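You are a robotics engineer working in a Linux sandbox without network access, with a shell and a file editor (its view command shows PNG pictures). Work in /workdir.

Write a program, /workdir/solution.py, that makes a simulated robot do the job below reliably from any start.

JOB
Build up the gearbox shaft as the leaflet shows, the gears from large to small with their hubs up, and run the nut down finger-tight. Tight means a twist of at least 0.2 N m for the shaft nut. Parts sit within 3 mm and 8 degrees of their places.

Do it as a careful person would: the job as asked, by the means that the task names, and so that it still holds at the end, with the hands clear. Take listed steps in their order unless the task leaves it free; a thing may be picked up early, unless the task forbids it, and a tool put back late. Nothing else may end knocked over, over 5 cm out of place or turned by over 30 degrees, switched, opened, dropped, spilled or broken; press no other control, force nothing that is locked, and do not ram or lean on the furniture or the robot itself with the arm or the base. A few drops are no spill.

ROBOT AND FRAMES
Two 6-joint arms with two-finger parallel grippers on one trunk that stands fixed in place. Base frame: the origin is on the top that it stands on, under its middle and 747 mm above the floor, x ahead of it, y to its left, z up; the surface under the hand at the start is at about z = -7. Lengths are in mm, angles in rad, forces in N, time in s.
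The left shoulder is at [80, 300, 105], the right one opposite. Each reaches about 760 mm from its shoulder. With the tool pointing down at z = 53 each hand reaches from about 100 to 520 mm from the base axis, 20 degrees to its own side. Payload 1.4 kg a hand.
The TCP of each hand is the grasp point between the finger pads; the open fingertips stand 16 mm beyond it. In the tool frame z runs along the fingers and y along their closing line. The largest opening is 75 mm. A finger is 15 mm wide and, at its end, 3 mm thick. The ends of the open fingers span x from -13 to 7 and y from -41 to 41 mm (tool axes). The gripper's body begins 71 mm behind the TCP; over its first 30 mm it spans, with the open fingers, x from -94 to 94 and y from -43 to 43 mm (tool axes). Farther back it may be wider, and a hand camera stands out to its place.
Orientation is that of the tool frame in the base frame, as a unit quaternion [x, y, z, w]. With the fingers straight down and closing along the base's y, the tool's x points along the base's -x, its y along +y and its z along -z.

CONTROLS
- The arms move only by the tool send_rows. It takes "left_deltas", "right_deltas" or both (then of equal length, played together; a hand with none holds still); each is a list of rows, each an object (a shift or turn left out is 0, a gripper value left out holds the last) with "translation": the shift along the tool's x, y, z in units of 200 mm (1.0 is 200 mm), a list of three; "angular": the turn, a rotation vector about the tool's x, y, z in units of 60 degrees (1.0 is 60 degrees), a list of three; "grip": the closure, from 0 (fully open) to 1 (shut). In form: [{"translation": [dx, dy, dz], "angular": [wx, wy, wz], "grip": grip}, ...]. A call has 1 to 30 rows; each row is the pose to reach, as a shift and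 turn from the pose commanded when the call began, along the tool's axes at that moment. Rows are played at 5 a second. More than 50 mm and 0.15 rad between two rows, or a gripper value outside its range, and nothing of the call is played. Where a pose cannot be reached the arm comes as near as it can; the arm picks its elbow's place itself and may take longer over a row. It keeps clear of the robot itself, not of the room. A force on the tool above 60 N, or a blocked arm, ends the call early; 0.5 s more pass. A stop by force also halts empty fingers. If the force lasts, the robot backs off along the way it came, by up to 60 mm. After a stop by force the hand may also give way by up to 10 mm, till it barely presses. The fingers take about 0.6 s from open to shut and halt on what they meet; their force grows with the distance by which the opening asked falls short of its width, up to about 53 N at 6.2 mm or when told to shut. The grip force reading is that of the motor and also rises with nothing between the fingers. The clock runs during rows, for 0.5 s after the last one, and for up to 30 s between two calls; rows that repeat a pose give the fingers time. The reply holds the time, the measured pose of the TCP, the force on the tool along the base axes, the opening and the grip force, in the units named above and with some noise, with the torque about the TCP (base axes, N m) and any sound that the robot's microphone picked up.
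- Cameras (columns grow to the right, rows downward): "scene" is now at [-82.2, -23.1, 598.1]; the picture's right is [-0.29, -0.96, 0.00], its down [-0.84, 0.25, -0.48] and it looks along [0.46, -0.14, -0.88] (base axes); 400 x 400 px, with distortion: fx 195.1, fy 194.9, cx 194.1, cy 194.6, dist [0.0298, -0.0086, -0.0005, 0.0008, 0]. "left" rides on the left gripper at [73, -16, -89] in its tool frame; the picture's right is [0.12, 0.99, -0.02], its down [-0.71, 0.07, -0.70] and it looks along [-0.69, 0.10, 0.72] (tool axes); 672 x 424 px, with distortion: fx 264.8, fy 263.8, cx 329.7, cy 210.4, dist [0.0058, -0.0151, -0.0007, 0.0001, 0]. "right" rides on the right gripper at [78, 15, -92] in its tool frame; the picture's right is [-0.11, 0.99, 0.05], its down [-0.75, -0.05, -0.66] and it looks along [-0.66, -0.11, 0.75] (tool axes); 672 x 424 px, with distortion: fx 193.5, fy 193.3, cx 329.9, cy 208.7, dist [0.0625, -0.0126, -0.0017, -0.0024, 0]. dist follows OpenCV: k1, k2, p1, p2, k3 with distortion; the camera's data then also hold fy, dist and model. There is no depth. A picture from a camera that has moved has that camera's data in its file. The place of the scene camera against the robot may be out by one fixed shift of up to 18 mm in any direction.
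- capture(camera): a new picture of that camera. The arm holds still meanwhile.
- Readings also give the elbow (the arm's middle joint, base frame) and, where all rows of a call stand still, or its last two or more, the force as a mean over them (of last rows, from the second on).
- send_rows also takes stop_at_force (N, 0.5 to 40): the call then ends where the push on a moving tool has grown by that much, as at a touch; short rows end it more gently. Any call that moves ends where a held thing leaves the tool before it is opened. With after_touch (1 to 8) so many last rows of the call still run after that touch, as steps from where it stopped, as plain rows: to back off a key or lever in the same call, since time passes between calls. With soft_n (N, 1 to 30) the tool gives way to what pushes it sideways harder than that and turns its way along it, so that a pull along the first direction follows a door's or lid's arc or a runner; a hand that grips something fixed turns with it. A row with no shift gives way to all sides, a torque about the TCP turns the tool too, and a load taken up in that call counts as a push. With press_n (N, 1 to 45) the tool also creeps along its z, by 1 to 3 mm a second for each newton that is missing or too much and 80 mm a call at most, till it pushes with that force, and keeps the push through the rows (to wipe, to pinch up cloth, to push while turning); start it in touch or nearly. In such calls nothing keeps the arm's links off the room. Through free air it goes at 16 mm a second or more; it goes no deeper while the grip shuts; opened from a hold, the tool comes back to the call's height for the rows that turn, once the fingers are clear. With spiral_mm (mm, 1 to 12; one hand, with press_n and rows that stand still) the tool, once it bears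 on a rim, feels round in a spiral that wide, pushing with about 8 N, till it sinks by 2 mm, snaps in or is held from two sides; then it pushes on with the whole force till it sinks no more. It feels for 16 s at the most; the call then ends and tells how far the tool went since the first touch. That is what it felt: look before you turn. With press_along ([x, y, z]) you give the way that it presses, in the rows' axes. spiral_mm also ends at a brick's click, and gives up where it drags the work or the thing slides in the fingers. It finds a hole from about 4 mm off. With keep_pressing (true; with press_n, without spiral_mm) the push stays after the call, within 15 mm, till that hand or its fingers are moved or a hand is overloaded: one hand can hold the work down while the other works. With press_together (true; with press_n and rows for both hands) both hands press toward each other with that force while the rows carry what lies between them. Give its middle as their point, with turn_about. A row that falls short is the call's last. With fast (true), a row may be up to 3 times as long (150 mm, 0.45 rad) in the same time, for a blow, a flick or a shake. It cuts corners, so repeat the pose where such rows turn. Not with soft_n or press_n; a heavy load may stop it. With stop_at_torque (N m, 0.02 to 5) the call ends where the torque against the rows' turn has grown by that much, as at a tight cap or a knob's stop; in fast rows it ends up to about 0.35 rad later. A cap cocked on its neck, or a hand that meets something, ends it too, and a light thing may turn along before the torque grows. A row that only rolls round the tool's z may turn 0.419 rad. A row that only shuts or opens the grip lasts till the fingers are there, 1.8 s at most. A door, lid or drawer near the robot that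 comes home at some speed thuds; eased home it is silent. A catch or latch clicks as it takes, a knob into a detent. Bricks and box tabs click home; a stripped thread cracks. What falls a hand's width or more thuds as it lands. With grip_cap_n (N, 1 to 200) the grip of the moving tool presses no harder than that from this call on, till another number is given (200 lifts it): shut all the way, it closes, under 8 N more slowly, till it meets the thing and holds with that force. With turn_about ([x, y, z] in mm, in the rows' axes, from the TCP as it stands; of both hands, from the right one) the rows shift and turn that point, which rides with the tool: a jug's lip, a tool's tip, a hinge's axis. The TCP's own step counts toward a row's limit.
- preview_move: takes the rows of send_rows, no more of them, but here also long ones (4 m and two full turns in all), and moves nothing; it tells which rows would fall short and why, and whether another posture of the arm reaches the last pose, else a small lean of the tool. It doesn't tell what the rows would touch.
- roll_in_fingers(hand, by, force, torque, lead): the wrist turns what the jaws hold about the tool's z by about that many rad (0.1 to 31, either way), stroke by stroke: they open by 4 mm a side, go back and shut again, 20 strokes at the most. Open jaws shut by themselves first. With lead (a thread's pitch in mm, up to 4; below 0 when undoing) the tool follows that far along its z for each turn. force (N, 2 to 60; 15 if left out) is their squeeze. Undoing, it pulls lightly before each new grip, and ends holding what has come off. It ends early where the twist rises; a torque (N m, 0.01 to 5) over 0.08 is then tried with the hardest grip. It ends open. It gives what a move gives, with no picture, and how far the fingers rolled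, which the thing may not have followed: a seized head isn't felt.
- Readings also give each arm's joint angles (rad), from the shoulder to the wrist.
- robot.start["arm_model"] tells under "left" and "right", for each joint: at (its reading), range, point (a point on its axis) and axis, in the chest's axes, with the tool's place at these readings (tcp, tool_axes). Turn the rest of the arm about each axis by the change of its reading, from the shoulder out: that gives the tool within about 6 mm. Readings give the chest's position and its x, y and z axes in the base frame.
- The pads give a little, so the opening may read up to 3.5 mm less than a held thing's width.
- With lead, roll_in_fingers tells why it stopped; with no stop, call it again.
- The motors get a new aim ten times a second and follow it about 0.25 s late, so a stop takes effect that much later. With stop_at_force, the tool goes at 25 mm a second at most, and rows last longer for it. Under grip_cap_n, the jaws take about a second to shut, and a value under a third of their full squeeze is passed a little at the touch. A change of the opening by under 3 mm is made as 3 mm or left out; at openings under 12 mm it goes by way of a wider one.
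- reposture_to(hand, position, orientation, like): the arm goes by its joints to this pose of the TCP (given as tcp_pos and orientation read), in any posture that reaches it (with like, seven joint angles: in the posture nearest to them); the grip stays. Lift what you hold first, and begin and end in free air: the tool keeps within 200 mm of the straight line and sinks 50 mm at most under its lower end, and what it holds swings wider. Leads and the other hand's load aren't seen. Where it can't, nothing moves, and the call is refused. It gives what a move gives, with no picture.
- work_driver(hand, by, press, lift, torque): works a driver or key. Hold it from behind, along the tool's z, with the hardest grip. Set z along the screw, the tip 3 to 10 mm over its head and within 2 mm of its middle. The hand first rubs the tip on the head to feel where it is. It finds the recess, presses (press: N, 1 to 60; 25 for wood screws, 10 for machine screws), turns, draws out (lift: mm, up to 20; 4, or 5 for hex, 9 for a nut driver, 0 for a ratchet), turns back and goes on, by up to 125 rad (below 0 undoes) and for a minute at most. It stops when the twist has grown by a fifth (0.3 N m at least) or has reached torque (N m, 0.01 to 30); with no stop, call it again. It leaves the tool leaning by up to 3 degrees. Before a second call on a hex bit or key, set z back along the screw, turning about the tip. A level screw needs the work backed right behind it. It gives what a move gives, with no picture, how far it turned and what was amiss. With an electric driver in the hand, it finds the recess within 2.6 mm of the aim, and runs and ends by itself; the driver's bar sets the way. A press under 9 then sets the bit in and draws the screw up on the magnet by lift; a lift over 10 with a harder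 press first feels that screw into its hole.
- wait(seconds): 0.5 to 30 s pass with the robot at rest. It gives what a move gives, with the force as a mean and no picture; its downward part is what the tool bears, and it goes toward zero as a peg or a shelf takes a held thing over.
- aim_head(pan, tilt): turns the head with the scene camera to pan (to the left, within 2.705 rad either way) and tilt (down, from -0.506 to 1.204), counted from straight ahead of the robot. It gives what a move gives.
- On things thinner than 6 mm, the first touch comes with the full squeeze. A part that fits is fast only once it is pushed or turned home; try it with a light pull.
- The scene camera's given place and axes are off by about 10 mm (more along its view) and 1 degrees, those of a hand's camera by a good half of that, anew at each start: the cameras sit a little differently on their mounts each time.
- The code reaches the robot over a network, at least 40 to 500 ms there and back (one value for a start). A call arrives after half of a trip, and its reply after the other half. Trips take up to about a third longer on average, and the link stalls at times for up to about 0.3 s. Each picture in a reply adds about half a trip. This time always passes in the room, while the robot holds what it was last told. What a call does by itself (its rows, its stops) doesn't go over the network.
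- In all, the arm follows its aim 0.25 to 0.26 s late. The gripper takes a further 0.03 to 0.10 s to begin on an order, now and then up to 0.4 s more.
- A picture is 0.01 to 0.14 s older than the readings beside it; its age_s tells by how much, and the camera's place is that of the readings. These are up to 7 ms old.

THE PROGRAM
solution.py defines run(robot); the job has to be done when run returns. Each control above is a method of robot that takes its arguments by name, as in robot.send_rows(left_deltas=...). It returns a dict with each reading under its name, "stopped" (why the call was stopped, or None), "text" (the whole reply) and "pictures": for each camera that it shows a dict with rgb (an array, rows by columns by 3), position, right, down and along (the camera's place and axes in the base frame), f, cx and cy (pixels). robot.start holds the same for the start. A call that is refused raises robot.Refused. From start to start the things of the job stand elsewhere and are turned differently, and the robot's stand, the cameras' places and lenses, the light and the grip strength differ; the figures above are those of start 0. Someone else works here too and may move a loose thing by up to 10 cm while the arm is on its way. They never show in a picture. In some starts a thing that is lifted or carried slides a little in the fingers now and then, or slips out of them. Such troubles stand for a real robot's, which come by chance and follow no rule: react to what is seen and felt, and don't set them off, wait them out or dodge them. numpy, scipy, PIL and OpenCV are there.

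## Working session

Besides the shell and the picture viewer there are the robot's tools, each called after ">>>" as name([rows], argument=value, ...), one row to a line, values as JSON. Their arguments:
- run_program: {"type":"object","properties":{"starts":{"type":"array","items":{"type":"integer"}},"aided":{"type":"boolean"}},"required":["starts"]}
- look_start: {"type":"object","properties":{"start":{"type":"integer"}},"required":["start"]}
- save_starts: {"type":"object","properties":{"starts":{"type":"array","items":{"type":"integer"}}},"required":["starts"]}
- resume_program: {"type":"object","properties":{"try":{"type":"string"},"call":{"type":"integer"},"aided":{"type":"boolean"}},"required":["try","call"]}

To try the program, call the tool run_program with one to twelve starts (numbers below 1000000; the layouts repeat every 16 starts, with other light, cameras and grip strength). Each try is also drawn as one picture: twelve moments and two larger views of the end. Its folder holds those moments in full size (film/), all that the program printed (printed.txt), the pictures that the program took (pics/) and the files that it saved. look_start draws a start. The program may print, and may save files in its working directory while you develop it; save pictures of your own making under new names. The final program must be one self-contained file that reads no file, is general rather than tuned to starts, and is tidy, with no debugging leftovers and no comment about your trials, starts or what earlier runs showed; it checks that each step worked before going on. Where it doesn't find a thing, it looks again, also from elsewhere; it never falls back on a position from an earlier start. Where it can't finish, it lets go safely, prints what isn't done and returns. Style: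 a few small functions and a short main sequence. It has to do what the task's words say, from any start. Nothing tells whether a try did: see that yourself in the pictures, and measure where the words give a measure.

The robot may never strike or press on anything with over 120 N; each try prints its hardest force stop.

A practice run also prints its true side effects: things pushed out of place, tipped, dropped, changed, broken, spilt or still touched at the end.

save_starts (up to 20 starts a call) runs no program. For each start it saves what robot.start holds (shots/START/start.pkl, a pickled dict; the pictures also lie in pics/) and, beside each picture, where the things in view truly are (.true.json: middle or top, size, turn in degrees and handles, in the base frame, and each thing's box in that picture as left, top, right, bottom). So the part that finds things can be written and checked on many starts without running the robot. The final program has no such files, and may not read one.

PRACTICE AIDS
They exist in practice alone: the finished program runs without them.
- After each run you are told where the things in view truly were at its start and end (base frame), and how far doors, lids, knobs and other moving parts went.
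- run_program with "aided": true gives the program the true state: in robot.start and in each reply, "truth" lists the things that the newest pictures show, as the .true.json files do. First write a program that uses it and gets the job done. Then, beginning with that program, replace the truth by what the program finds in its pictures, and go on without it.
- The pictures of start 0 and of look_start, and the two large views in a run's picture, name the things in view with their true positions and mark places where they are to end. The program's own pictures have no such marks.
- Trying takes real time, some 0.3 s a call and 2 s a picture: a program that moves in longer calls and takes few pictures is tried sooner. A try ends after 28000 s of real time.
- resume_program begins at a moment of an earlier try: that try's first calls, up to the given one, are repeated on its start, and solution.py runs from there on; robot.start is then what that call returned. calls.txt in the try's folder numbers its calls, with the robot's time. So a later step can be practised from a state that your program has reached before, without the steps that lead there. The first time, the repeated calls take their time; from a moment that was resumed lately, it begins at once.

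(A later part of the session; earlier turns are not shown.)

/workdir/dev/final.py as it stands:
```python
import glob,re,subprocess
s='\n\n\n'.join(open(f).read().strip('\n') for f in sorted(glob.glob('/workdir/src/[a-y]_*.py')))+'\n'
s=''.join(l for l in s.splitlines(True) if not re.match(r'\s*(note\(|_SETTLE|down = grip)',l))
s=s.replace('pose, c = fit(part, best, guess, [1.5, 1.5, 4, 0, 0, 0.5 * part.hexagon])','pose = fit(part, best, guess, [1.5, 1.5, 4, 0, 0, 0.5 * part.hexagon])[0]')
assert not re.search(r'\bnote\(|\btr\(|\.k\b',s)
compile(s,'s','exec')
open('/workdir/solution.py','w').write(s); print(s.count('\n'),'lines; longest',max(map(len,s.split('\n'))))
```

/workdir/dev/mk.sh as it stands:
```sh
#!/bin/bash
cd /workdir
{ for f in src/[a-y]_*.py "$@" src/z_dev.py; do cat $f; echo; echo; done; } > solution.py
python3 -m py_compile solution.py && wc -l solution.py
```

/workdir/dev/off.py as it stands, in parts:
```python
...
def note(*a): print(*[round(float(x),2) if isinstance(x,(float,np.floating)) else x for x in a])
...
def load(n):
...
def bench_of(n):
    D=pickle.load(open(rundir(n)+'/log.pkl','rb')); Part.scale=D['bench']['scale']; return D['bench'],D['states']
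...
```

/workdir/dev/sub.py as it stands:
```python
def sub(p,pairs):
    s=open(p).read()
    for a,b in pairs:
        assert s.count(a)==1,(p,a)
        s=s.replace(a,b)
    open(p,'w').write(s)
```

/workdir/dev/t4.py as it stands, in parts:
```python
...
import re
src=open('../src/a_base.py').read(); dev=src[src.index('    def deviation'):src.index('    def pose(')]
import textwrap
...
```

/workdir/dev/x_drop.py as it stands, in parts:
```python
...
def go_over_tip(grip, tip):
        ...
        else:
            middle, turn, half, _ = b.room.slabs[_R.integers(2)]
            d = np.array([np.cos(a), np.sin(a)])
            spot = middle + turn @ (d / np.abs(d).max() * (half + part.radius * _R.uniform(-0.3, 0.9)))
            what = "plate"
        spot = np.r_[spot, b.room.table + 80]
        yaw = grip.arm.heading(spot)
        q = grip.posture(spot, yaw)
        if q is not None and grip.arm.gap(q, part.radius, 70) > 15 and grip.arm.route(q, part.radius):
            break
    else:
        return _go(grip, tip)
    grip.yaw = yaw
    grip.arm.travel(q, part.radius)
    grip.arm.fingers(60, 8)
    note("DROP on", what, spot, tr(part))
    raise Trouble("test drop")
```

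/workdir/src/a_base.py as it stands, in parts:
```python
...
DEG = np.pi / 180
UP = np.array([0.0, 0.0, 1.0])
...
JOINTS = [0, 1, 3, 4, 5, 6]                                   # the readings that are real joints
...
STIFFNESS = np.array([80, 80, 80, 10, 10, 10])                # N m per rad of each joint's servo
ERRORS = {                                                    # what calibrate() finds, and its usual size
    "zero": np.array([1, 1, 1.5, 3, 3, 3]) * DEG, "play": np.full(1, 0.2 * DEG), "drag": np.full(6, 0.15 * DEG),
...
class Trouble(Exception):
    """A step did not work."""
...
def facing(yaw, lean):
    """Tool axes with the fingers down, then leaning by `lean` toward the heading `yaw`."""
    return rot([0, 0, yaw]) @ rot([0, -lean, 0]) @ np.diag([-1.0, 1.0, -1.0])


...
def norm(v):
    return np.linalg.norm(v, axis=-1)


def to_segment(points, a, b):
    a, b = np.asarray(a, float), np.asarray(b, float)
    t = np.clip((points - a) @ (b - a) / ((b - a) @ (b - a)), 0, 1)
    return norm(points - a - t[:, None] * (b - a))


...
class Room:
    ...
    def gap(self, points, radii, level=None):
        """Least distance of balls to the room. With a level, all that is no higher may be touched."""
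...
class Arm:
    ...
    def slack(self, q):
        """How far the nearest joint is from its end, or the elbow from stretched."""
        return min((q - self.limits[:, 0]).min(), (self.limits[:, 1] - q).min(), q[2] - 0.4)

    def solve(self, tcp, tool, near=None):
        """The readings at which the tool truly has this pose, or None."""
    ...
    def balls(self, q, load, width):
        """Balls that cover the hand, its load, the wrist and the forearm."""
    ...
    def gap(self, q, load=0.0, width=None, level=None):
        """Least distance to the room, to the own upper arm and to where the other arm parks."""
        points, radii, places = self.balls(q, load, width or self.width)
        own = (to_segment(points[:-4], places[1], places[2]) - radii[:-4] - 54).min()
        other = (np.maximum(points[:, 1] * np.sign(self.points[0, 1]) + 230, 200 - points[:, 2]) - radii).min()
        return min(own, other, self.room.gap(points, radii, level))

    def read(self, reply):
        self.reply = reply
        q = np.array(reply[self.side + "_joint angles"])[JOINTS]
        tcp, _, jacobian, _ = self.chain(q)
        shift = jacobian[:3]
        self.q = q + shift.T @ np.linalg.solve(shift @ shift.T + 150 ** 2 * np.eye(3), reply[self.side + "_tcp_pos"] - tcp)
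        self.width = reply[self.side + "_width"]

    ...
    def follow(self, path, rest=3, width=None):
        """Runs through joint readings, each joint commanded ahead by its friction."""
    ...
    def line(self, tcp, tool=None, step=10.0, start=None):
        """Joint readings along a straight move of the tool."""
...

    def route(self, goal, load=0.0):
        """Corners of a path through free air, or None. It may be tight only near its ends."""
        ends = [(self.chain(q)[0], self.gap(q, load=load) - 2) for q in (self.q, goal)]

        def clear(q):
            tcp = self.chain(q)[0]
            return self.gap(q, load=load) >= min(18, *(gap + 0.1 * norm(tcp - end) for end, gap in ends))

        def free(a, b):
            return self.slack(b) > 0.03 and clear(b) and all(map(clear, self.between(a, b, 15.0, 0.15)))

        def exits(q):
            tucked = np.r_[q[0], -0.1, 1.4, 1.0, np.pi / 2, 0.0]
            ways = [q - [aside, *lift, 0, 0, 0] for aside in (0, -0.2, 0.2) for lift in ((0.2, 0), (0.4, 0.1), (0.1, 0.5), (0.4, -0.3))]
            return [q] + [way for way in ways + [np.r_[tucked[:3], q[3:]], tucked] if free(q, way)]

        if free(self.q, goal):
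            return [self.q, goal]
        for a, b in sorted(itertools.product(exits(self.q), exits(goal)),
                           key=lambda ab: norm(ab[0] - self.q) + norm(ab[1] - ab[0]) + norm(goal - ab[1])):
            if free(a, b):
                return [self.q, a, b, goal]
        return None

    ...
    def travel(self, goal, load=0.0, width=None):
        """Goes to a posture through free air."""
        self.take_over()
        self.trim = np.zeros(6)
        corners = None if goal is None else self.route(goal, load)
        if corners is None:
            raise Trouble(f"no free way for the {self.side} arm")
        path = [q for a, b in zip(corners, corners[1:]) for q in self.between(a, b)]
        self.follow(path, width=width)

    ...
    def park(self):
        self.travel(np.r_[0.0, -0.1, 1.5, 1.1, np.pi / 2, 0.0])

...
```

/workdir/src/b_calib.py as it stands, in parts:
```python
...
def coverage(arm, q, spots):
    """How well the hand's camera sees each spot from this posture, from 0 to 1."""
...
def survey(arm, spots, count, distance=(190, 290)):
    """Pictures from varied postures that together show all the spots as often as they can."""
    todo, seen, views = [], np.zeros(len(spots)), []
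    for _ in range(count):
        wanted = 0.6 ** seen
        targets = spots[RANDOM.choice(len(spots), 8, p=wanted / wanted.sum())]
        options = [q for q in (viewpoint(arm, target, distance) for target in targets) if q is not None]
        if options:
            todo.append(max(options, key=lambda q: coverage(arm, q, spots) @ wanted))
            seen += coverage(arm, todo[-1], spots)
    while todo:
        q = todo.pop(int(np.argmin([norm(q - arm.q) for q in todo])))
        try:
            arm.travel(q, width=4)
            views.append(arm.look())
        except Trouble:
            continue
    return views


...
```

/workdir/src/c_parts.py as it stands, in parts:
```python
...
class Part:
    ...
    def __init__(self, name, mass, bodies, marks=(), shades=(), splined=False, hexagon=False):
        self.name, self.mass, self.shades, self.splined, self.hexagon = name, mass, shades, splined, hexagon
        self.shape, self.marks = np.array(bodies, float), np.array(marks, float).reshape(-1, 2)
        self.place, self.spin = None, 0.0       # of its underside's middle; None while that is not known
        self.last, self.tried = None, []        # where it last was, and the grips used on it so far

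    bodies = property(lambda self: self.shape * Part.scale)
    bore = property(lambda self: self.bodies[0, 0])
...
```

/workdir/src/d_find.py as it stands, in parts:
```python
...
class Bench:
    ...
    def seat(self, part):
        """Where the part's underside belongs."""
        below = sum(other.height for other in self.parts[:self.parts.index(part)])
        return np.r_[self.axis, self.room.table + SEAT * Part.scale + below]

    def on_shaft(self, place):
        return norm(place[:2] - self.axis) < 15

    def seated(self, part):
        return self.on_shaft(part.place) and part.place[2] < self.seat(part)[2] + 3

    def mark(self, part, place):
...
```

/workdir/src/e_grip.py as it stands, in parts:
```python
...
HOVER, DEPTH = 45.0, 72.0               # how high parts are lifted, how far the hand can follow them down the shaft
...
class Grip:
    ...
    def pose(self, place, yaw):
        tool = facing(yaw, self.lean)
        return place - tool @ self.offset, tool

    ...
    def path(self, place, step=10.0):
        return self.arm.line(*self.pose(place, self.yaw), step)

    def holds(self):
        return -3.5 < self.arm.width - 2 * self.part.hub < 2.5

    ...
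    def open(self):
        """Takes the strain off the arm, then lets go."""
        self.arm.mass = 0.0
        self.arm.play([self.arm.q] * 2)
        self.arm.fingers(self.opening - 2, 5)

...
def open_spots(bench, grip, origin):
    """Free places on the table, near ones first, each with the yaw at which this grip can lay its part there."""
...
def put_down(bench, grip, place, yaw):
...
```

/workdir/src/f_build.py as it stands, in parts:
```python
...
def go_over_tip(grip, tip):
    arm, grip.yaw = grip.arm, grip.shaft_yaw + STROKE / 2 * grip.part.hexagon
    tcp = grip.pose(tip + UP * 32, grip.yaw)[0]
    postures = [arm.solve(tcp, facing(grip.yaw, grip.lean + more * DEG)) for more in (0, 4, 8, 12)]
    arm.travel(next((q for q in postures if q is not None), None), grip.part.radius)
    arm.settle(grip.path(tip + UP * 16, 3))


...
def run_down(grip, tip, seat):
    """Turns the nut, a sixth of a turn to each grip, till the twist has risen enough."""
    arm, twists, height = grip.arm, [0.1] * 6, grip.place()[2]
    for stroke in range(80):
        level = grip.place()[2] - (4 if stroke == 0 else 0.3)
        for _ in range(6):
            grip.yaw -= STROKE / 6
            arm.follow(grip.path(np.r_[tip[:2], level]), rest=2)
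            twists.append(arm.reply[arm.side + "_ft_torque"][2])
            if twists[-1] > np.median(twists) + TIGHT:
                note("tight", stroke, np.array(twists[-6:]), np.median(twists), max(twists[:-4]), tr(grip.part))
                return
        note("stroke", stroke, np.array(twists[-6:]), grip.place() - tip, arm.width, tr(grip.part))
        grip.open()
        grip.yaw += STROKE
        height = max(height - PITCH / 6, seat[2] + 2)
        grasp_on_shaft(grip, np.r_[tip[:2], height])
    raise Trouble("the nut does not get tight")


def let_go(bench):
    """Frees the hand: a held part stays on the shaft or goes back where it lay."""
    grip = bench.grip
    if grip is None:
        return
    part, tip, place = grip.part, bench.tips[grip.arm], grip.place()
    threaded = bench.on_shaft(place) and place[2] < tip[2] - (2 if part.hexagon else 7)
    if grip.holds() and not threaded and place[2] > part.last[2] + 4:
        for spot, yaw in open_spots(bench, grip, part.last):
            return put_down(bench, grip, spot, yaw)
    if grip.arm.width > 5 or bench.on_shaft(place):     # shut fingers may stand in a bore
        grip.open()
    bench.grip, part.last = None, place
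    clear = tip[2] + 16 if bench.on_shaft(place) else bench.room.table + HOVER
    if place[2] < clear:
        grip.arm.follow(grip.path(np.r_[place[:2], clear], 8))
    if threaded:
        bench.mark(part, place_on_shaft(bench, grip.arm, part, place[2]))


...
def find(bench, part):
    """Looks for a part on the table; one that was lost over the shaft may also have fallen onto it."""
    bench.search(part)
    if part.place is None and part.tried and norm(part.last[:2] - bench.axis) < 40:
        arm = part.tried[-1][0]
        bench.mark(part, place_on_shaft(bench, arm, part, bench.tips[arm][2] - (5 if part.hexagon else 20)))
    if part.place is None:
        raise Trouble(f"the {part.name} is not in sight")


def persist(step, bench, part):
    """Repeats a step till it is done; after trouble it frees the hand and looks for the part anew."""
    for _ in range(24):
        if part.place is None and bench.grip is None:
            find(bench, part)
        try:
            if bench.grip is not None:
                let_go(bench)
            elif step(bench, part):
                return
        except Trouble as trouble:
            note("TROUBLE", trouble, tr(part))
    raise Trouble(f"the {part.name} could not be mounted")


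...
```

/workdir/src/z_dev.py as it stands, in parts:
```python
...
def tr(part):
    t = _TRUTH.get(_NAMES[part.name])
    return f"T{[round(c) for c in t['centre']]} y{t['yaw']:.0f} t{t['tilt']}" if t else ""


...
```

```bash
cd /workdir && cat > /tmp/e.py <<'EOF'
exec(open('/workdir/dev/sub.py').read())
sub('src/e_grip.py',[
('''    def holds(self):
''','''    def aloft(self, place):
        """The tool's pose for a high place: where the wrist runs out, the fingers lean more."""
        tcp = self.pose(place, self.yaw)[0]
        tools = [facing(self.yaw, self.lean + more * DEG) for more in (0, 4, 8, 12, 16)]
        return tcp, next((tool for tool in tools if self.arm.solve(tcp, tool) is not None), tools[0])

    def rise(self, height):
        if self.place()[2] < height - 3:
            self.arm.follow(self.arm.line(*self.aloft(np.r_[self.place()[:2], height]), 8))

    def holds(self):
'''),
])
sub('src/f_build.py',[
('''    tcp = grip.pose(tip + UP * 32, grip.yaw)[0]
    postures = [arm.solve(tcp, facing(grip.yaw, grip.lean + more * DEG)) for more in (0, 4, 8, 12)]
    arm.travel(next((q for q in postures if q is not None), None), grip.part.radius)
''','''    arm.travel(arm.solve(*grip.aloft(tip + UP * 32)), grip.part.radius)
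'''),
('''    """Frees the hand: a held part stays on the shaft or goes back where it lay."""
    grip = bench.grip
    if grip is None:
        return
    part, tip, place = grip.part, bench.tips[grip.arm], grip.place()
    threaded = bench.on_shaft(place) and place[2] < tip[2] - (2 if part.hexagon else 7)
    if grip.holds() and not threaded and place[2] > part.last[2] + 4:
        for spot, yaw in open_spots(bench, grip, part.last):
            return put_down(bench, grip, spot, yaw)
    if grip.arm.width > 5 or bench.on_shaft(place):     # shut fingers may stand in a bore
        grip.open()
    bench.grip, part.last = None, place
    clear = tip[2] + 16 if bench.on_shaft(place) else bench.room.table + HOVER
    if place[2] < clear:
        grip.arm.follow(grip.path(np.r_[place[:2], clear], 8))
    if threaded:
''','''    """Frees the hand and takes it clear: a held part stays on the shaft or goes back to the table."""
    grip = bench.grip
    part, tip, place = grip.part, bench.tips[grip.arm], grip.place()
    threaded = bench.on_shaft(place) and place[2] < tip[2] - (2 if part.hexagon else 7)
    clear = tip[2] + 16 if bench.on_shaft(place) else bench.room.table + HOVER
    if grip.holds() and not threaded and place[2] > part.last[2] + 4:
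        grip.rise(clear)
        return put_down(bench, grip, *next(open_spots(bench, grip, part.last), (part.last, grip.yaw)))
    if grip.arm.width > 5 or bench.on_shaft(place):     # shut fingers may stand in a bore
        grip.open()
    grip.rise(clear)
    bench.grip, part.last = None, place
    if threaded:
'''),
('''                note("tight", stroke, np.array(twists[-6:]), np.median(twists), max(twists[:-4]), tr(grip.part))
                return
''','''                note("tight", stroke, np.array(twists[-6:]), np.median(twists), max(twists[:-4]), tr(grip.part))
                grip.part.tight = True
                return
'''),
('''    if part.place is None:
        raise Trouble(f"the {part.name} is not in sight")
''','''    return part.place is not None
'''),
('''        if part.place is None and bench.grip is None:
            find(bench, part)
        try:
            if bench.grip is not None:
                let_go(bench)
            elif step(bench, part):
                return
        except Trouble as trouble:
            note("TROUBLE", trouble, tr(part))
    raise Trouble(f"the {part.name} could not be mounted")
''','''        try:
            if bench.grip:
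                let_go(bench)
            elif part.place is None and not find(bench, part):
                break
            elif step(bench, part):
                return
        except Trouble as trouble:
            note("TROUBLE", trouble, tr(part))
            print(f"Trying again: {trouble}.")
    raise Trouble(f"the {part.name} " + ("is not in sight" if part.place is None else "could not be mounted"))
'''),
('''            let_go(bench)
            return bench.room.busy.park()
''','''            if bench.grip:
                let_go(bench)
            return bench.room.busy.park()
'''),
])
sub('src/c_parts.py',[('''        self.last, self.tried = None, []        # where it last was, and the grips used on it so far
''','''        self.last, self.tried = None, []        # where it last was, and the grips used on it so far
        self.tight = False
''')])
sub('src/d_find.py',[('''        return self.on_shaft(part.place) and part.place[2] < self.seat(part)[2] + 3
''','''        return self.on_shaft(part.place) and part.place[2] < self.seat(part)[2] + 3 and (part.tight or not part.hexagon)
''')])
EOF
python3 /tmp/e.py && cat > dev/t30.py <<'EOF'
exec(open('/workdir/dev/off.py').read())
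room,arms,views,log=load('30:54'); b,st=bench_of('30:54'); a=arms['left']
print(a.q/DEG, a.pose()[0], a.gap(a.q), a.slack(a.q), a.width)
park=np.r_[0.0, -0.1, 1.5, 1.1, np.pi / 2, 0.0]
t=time.time(); print(a.route(park), time.time()-t)
points, radii, places = a.balls(a.q,0,a.width)
print((to_segment(points[:-4], places[1], places[2]) - radii[:-4] - 54).min(), room.gap(points,radii))
for n in range(356,509):
    r=log[n-1][2]
    if 'left_width' in r and log[n-1][0]!='capture':
        q=np.array(r['left_joint angles'])[JOINTS]
        if n==356 or norm(q-last)>0.01: print(n,log[n-1][0],(q/DEG).round(0),r['left_tcp_pos'],r['stopped'])
        last=q
EOF
python3 dev/t30.py | tail -32
```

```text
411 send_rows [22. 32. 86. 72. 52. 70.] [340.0, 41.6, 89.7] None
413 send_rows [-5. 25. 95. 79. 42. 58.] [372.2, 176.4, 130.4] None
415 send_rows [ 26. -18. 120.  66.  94. -54.] [272.8, 246.2, 123.6] None
416 send_rows [ 29. -23. 123.  64.  99. -67.] [278.8, 252.5, 134.3] None
418 send_rows [ 64.  -3. 115.  60. 119. -78.] [287.1, 101.2, 135.8] None
420 send_rows [ 77. -18. 118.  83.  85. -91.] [128.0, 131.5, 130.5] None
422 send_rows [ 3. -6. 87. 64. 90. -3.] [384.9, 286.8, 242.3] None
423 send_rows [ 0. -5. 86. 64. 90.  0.] [391.9, 298.8, 247.9] None
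461 send_rows [ 17.   6.  89.  79.  83. -14.] [326.5, 208.3, 161.7] None
463 send_rows [ 27.  14.  82.  69.  86. -12.] [374.0, 141.6, 150.2] None
465 send_rows [ 26.  10.  96.  70.  74. -17.] [308.6, 141.2, 114.4] None
467 send_rows [ 73.  10.  96.  66.  72. -15.] [109.3, -5.5, 112.3] None
469 send_rows [ 67. -12. 115.  83.  80.  20.] [79.8, 141.5, 136.3] None
471 send_rows [ 68. -18. 117.  67.  81.  49.] [85.9, 76.9, 140.5] None
473 send_rows [ 46. -22. 130.  63.  81.  46.] [145.0, 131.2, 94.4] None
475 send_rows [ 38.   1. 113.  53.  74.  57.] [243.6, 50.2, 101.7] None
477 send_rows [ 19. -10. 111.  60.  74.  26.] [286.1, 154.9, 147.3] None
479 send_rows [ 28. -12. 137.  69.  58.  37.] [112.4, 146.8, 84.6] None
481 send_rows [ 12.   6. 106.  66.  56.  82.] [327.4, 111.4, 148.7] None
483 send_rows [ -9.  17. 103.  68.  58.  69.] [374.3, 222.2, 98.6] None
485 send_rows [ 28.   2. 107.  66.  77.  91.] [292.1, 87.4, 122.9] None
487 send_rows [37. 31. 61. 80. 80. 94.] [365.1, -19.4, 152.1] None
489 send_rows [31. 31. 68. 80. 62. 42.] [333.0, 14.3, 143.4] None
491 send_rows [ 47.  22.  68.  80.  79. -60.] [328.4, 21.5, 167.6] None
493 send_rows [ 41.  22.  76.  82.  83. -65.] [336.8, 82.5, 130.0] None
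495 send_rows [ 40.  13. 105.  81. 117. -57.] [312.1, 230.5, 115.7] None
497 send_rows [ 39.  15. 104.  80. 125. -48.] [324.4, 240.8, 121.1] None
499 send_rows [ 46.   1. 109.  82. 108. -70.] [271.6, 208.5, 128.0] None
501 send_rows [ 61.   5. 110.  78. 110. -71.] [254.6, 144.5, 113.0] None
503 send_rows [ 32.  -8. 111.  74. 102. -74.] [301.3, 236.7, 144.0] None
505 send_rows [111. -23. 140.  61. 116. -63.] [107.6, 123.0, 81.8] None
507 send_rows [140.  -3. 130.  77. 112. -40.] [25.4, 156.0, 84.2] None
```

```bash
cd /workdir && cat > /tmp/e.py <<'EOF'
exec(open('/workdir/dev/sub.py').read())
sub('src/a_base.py',[
('''    def route(self, goal, load=0.0):''','''    def route(self, start, goal, load=0.0):'''),
('''for q in (self.q, goal)]''','''for q in (start, goal)]'''),
('''        if free(self.q, goal):
            return [self.q, goal]
        for a, b in sorted(itertools.product(exits(self.q), exits(goal)),
                           key=lambda ab: norm(ab[0] - self.q) + norm(ab[1] - ab[0]) + norm(goal - ab[1])):
            if free(a, b):
                return [self.q, a, b, goal]
''','''        if free(start, goal):
            return [start, goal]
        for a, b in sorted(itertools.product(exits(start), exits(goal)),
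                           key=lambda ab: norm(ab[0] - start) + norm(ab[1] - ab[0]) + norm(goal - ab[1])):
            if free(a, b):
                return [start, a, b, goal]
'''),
('''self.route(goal, load)''','''self.route(self.q, goal, load)'''),
('''        self.travel(np.r_[0.0, -0.1, 1.5, 1.1, np.pi / 2, 0.0])''','''        self.travel(REST)'''),
('''ERRORS = {  ''','''REST = np.array([0, -0.1, 1.5, 1.1, np.pi / 2, 0])            # the posture of a parked arm
ERRORS = {  '''),
])
sub('src/b_calib.py',[
('''        if options:
            todo.append(max(options, key=lambda q: coverage(arm, q, spots) @ wanted))
            seen += coverage(arm, todo[-1], spots)
''','''        for q in sorted(options, key=lambda q: -coverage(arm, q, spots) @ wanted):
            if arm.route(q, REST):
                todo.append(q)
                seen += coverage(arm, q, spots)
                break
''')])
sub('dev/x_drop.py',[('grip.arm.route(q,','grip.arm.route(grip.arm.q, q,')])
EOF
python3 /tmp/e.py && cat > dev/t30.py <<'EOF'
exec(open('/workdir/dev/off.py').read())
room,arms,views,log=load('30:54'); b,st=bench_of('30:54')
t=time.time(); bad=0
for v in views:
    a=v.arm; a.width=v.width
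    r=a.route(v.q,REST)
    if not r: print(v.k,a.side,(v.q/DEG).round(),v.tcp.round())
print(time.time()-t,len(views))
EOF
python3 dev/t30.py | tail; python3 dev/final.py; python3 -m pyflakes solution.py 2>&1 | head; awk 'length>120' solution.py | wc -l
```

```text
179 left [140.  -3. 130.  77. 112. -40.] [ 23. 150.  78.]
8.489898681640625 180
1315 lines; longest 136
python3.13: No module named pyflakes
13
```

```bash
cd /workdir && cp solution.py dev/final_v1.py && dev/mk.sh
```

```text
1476 solution.py
```

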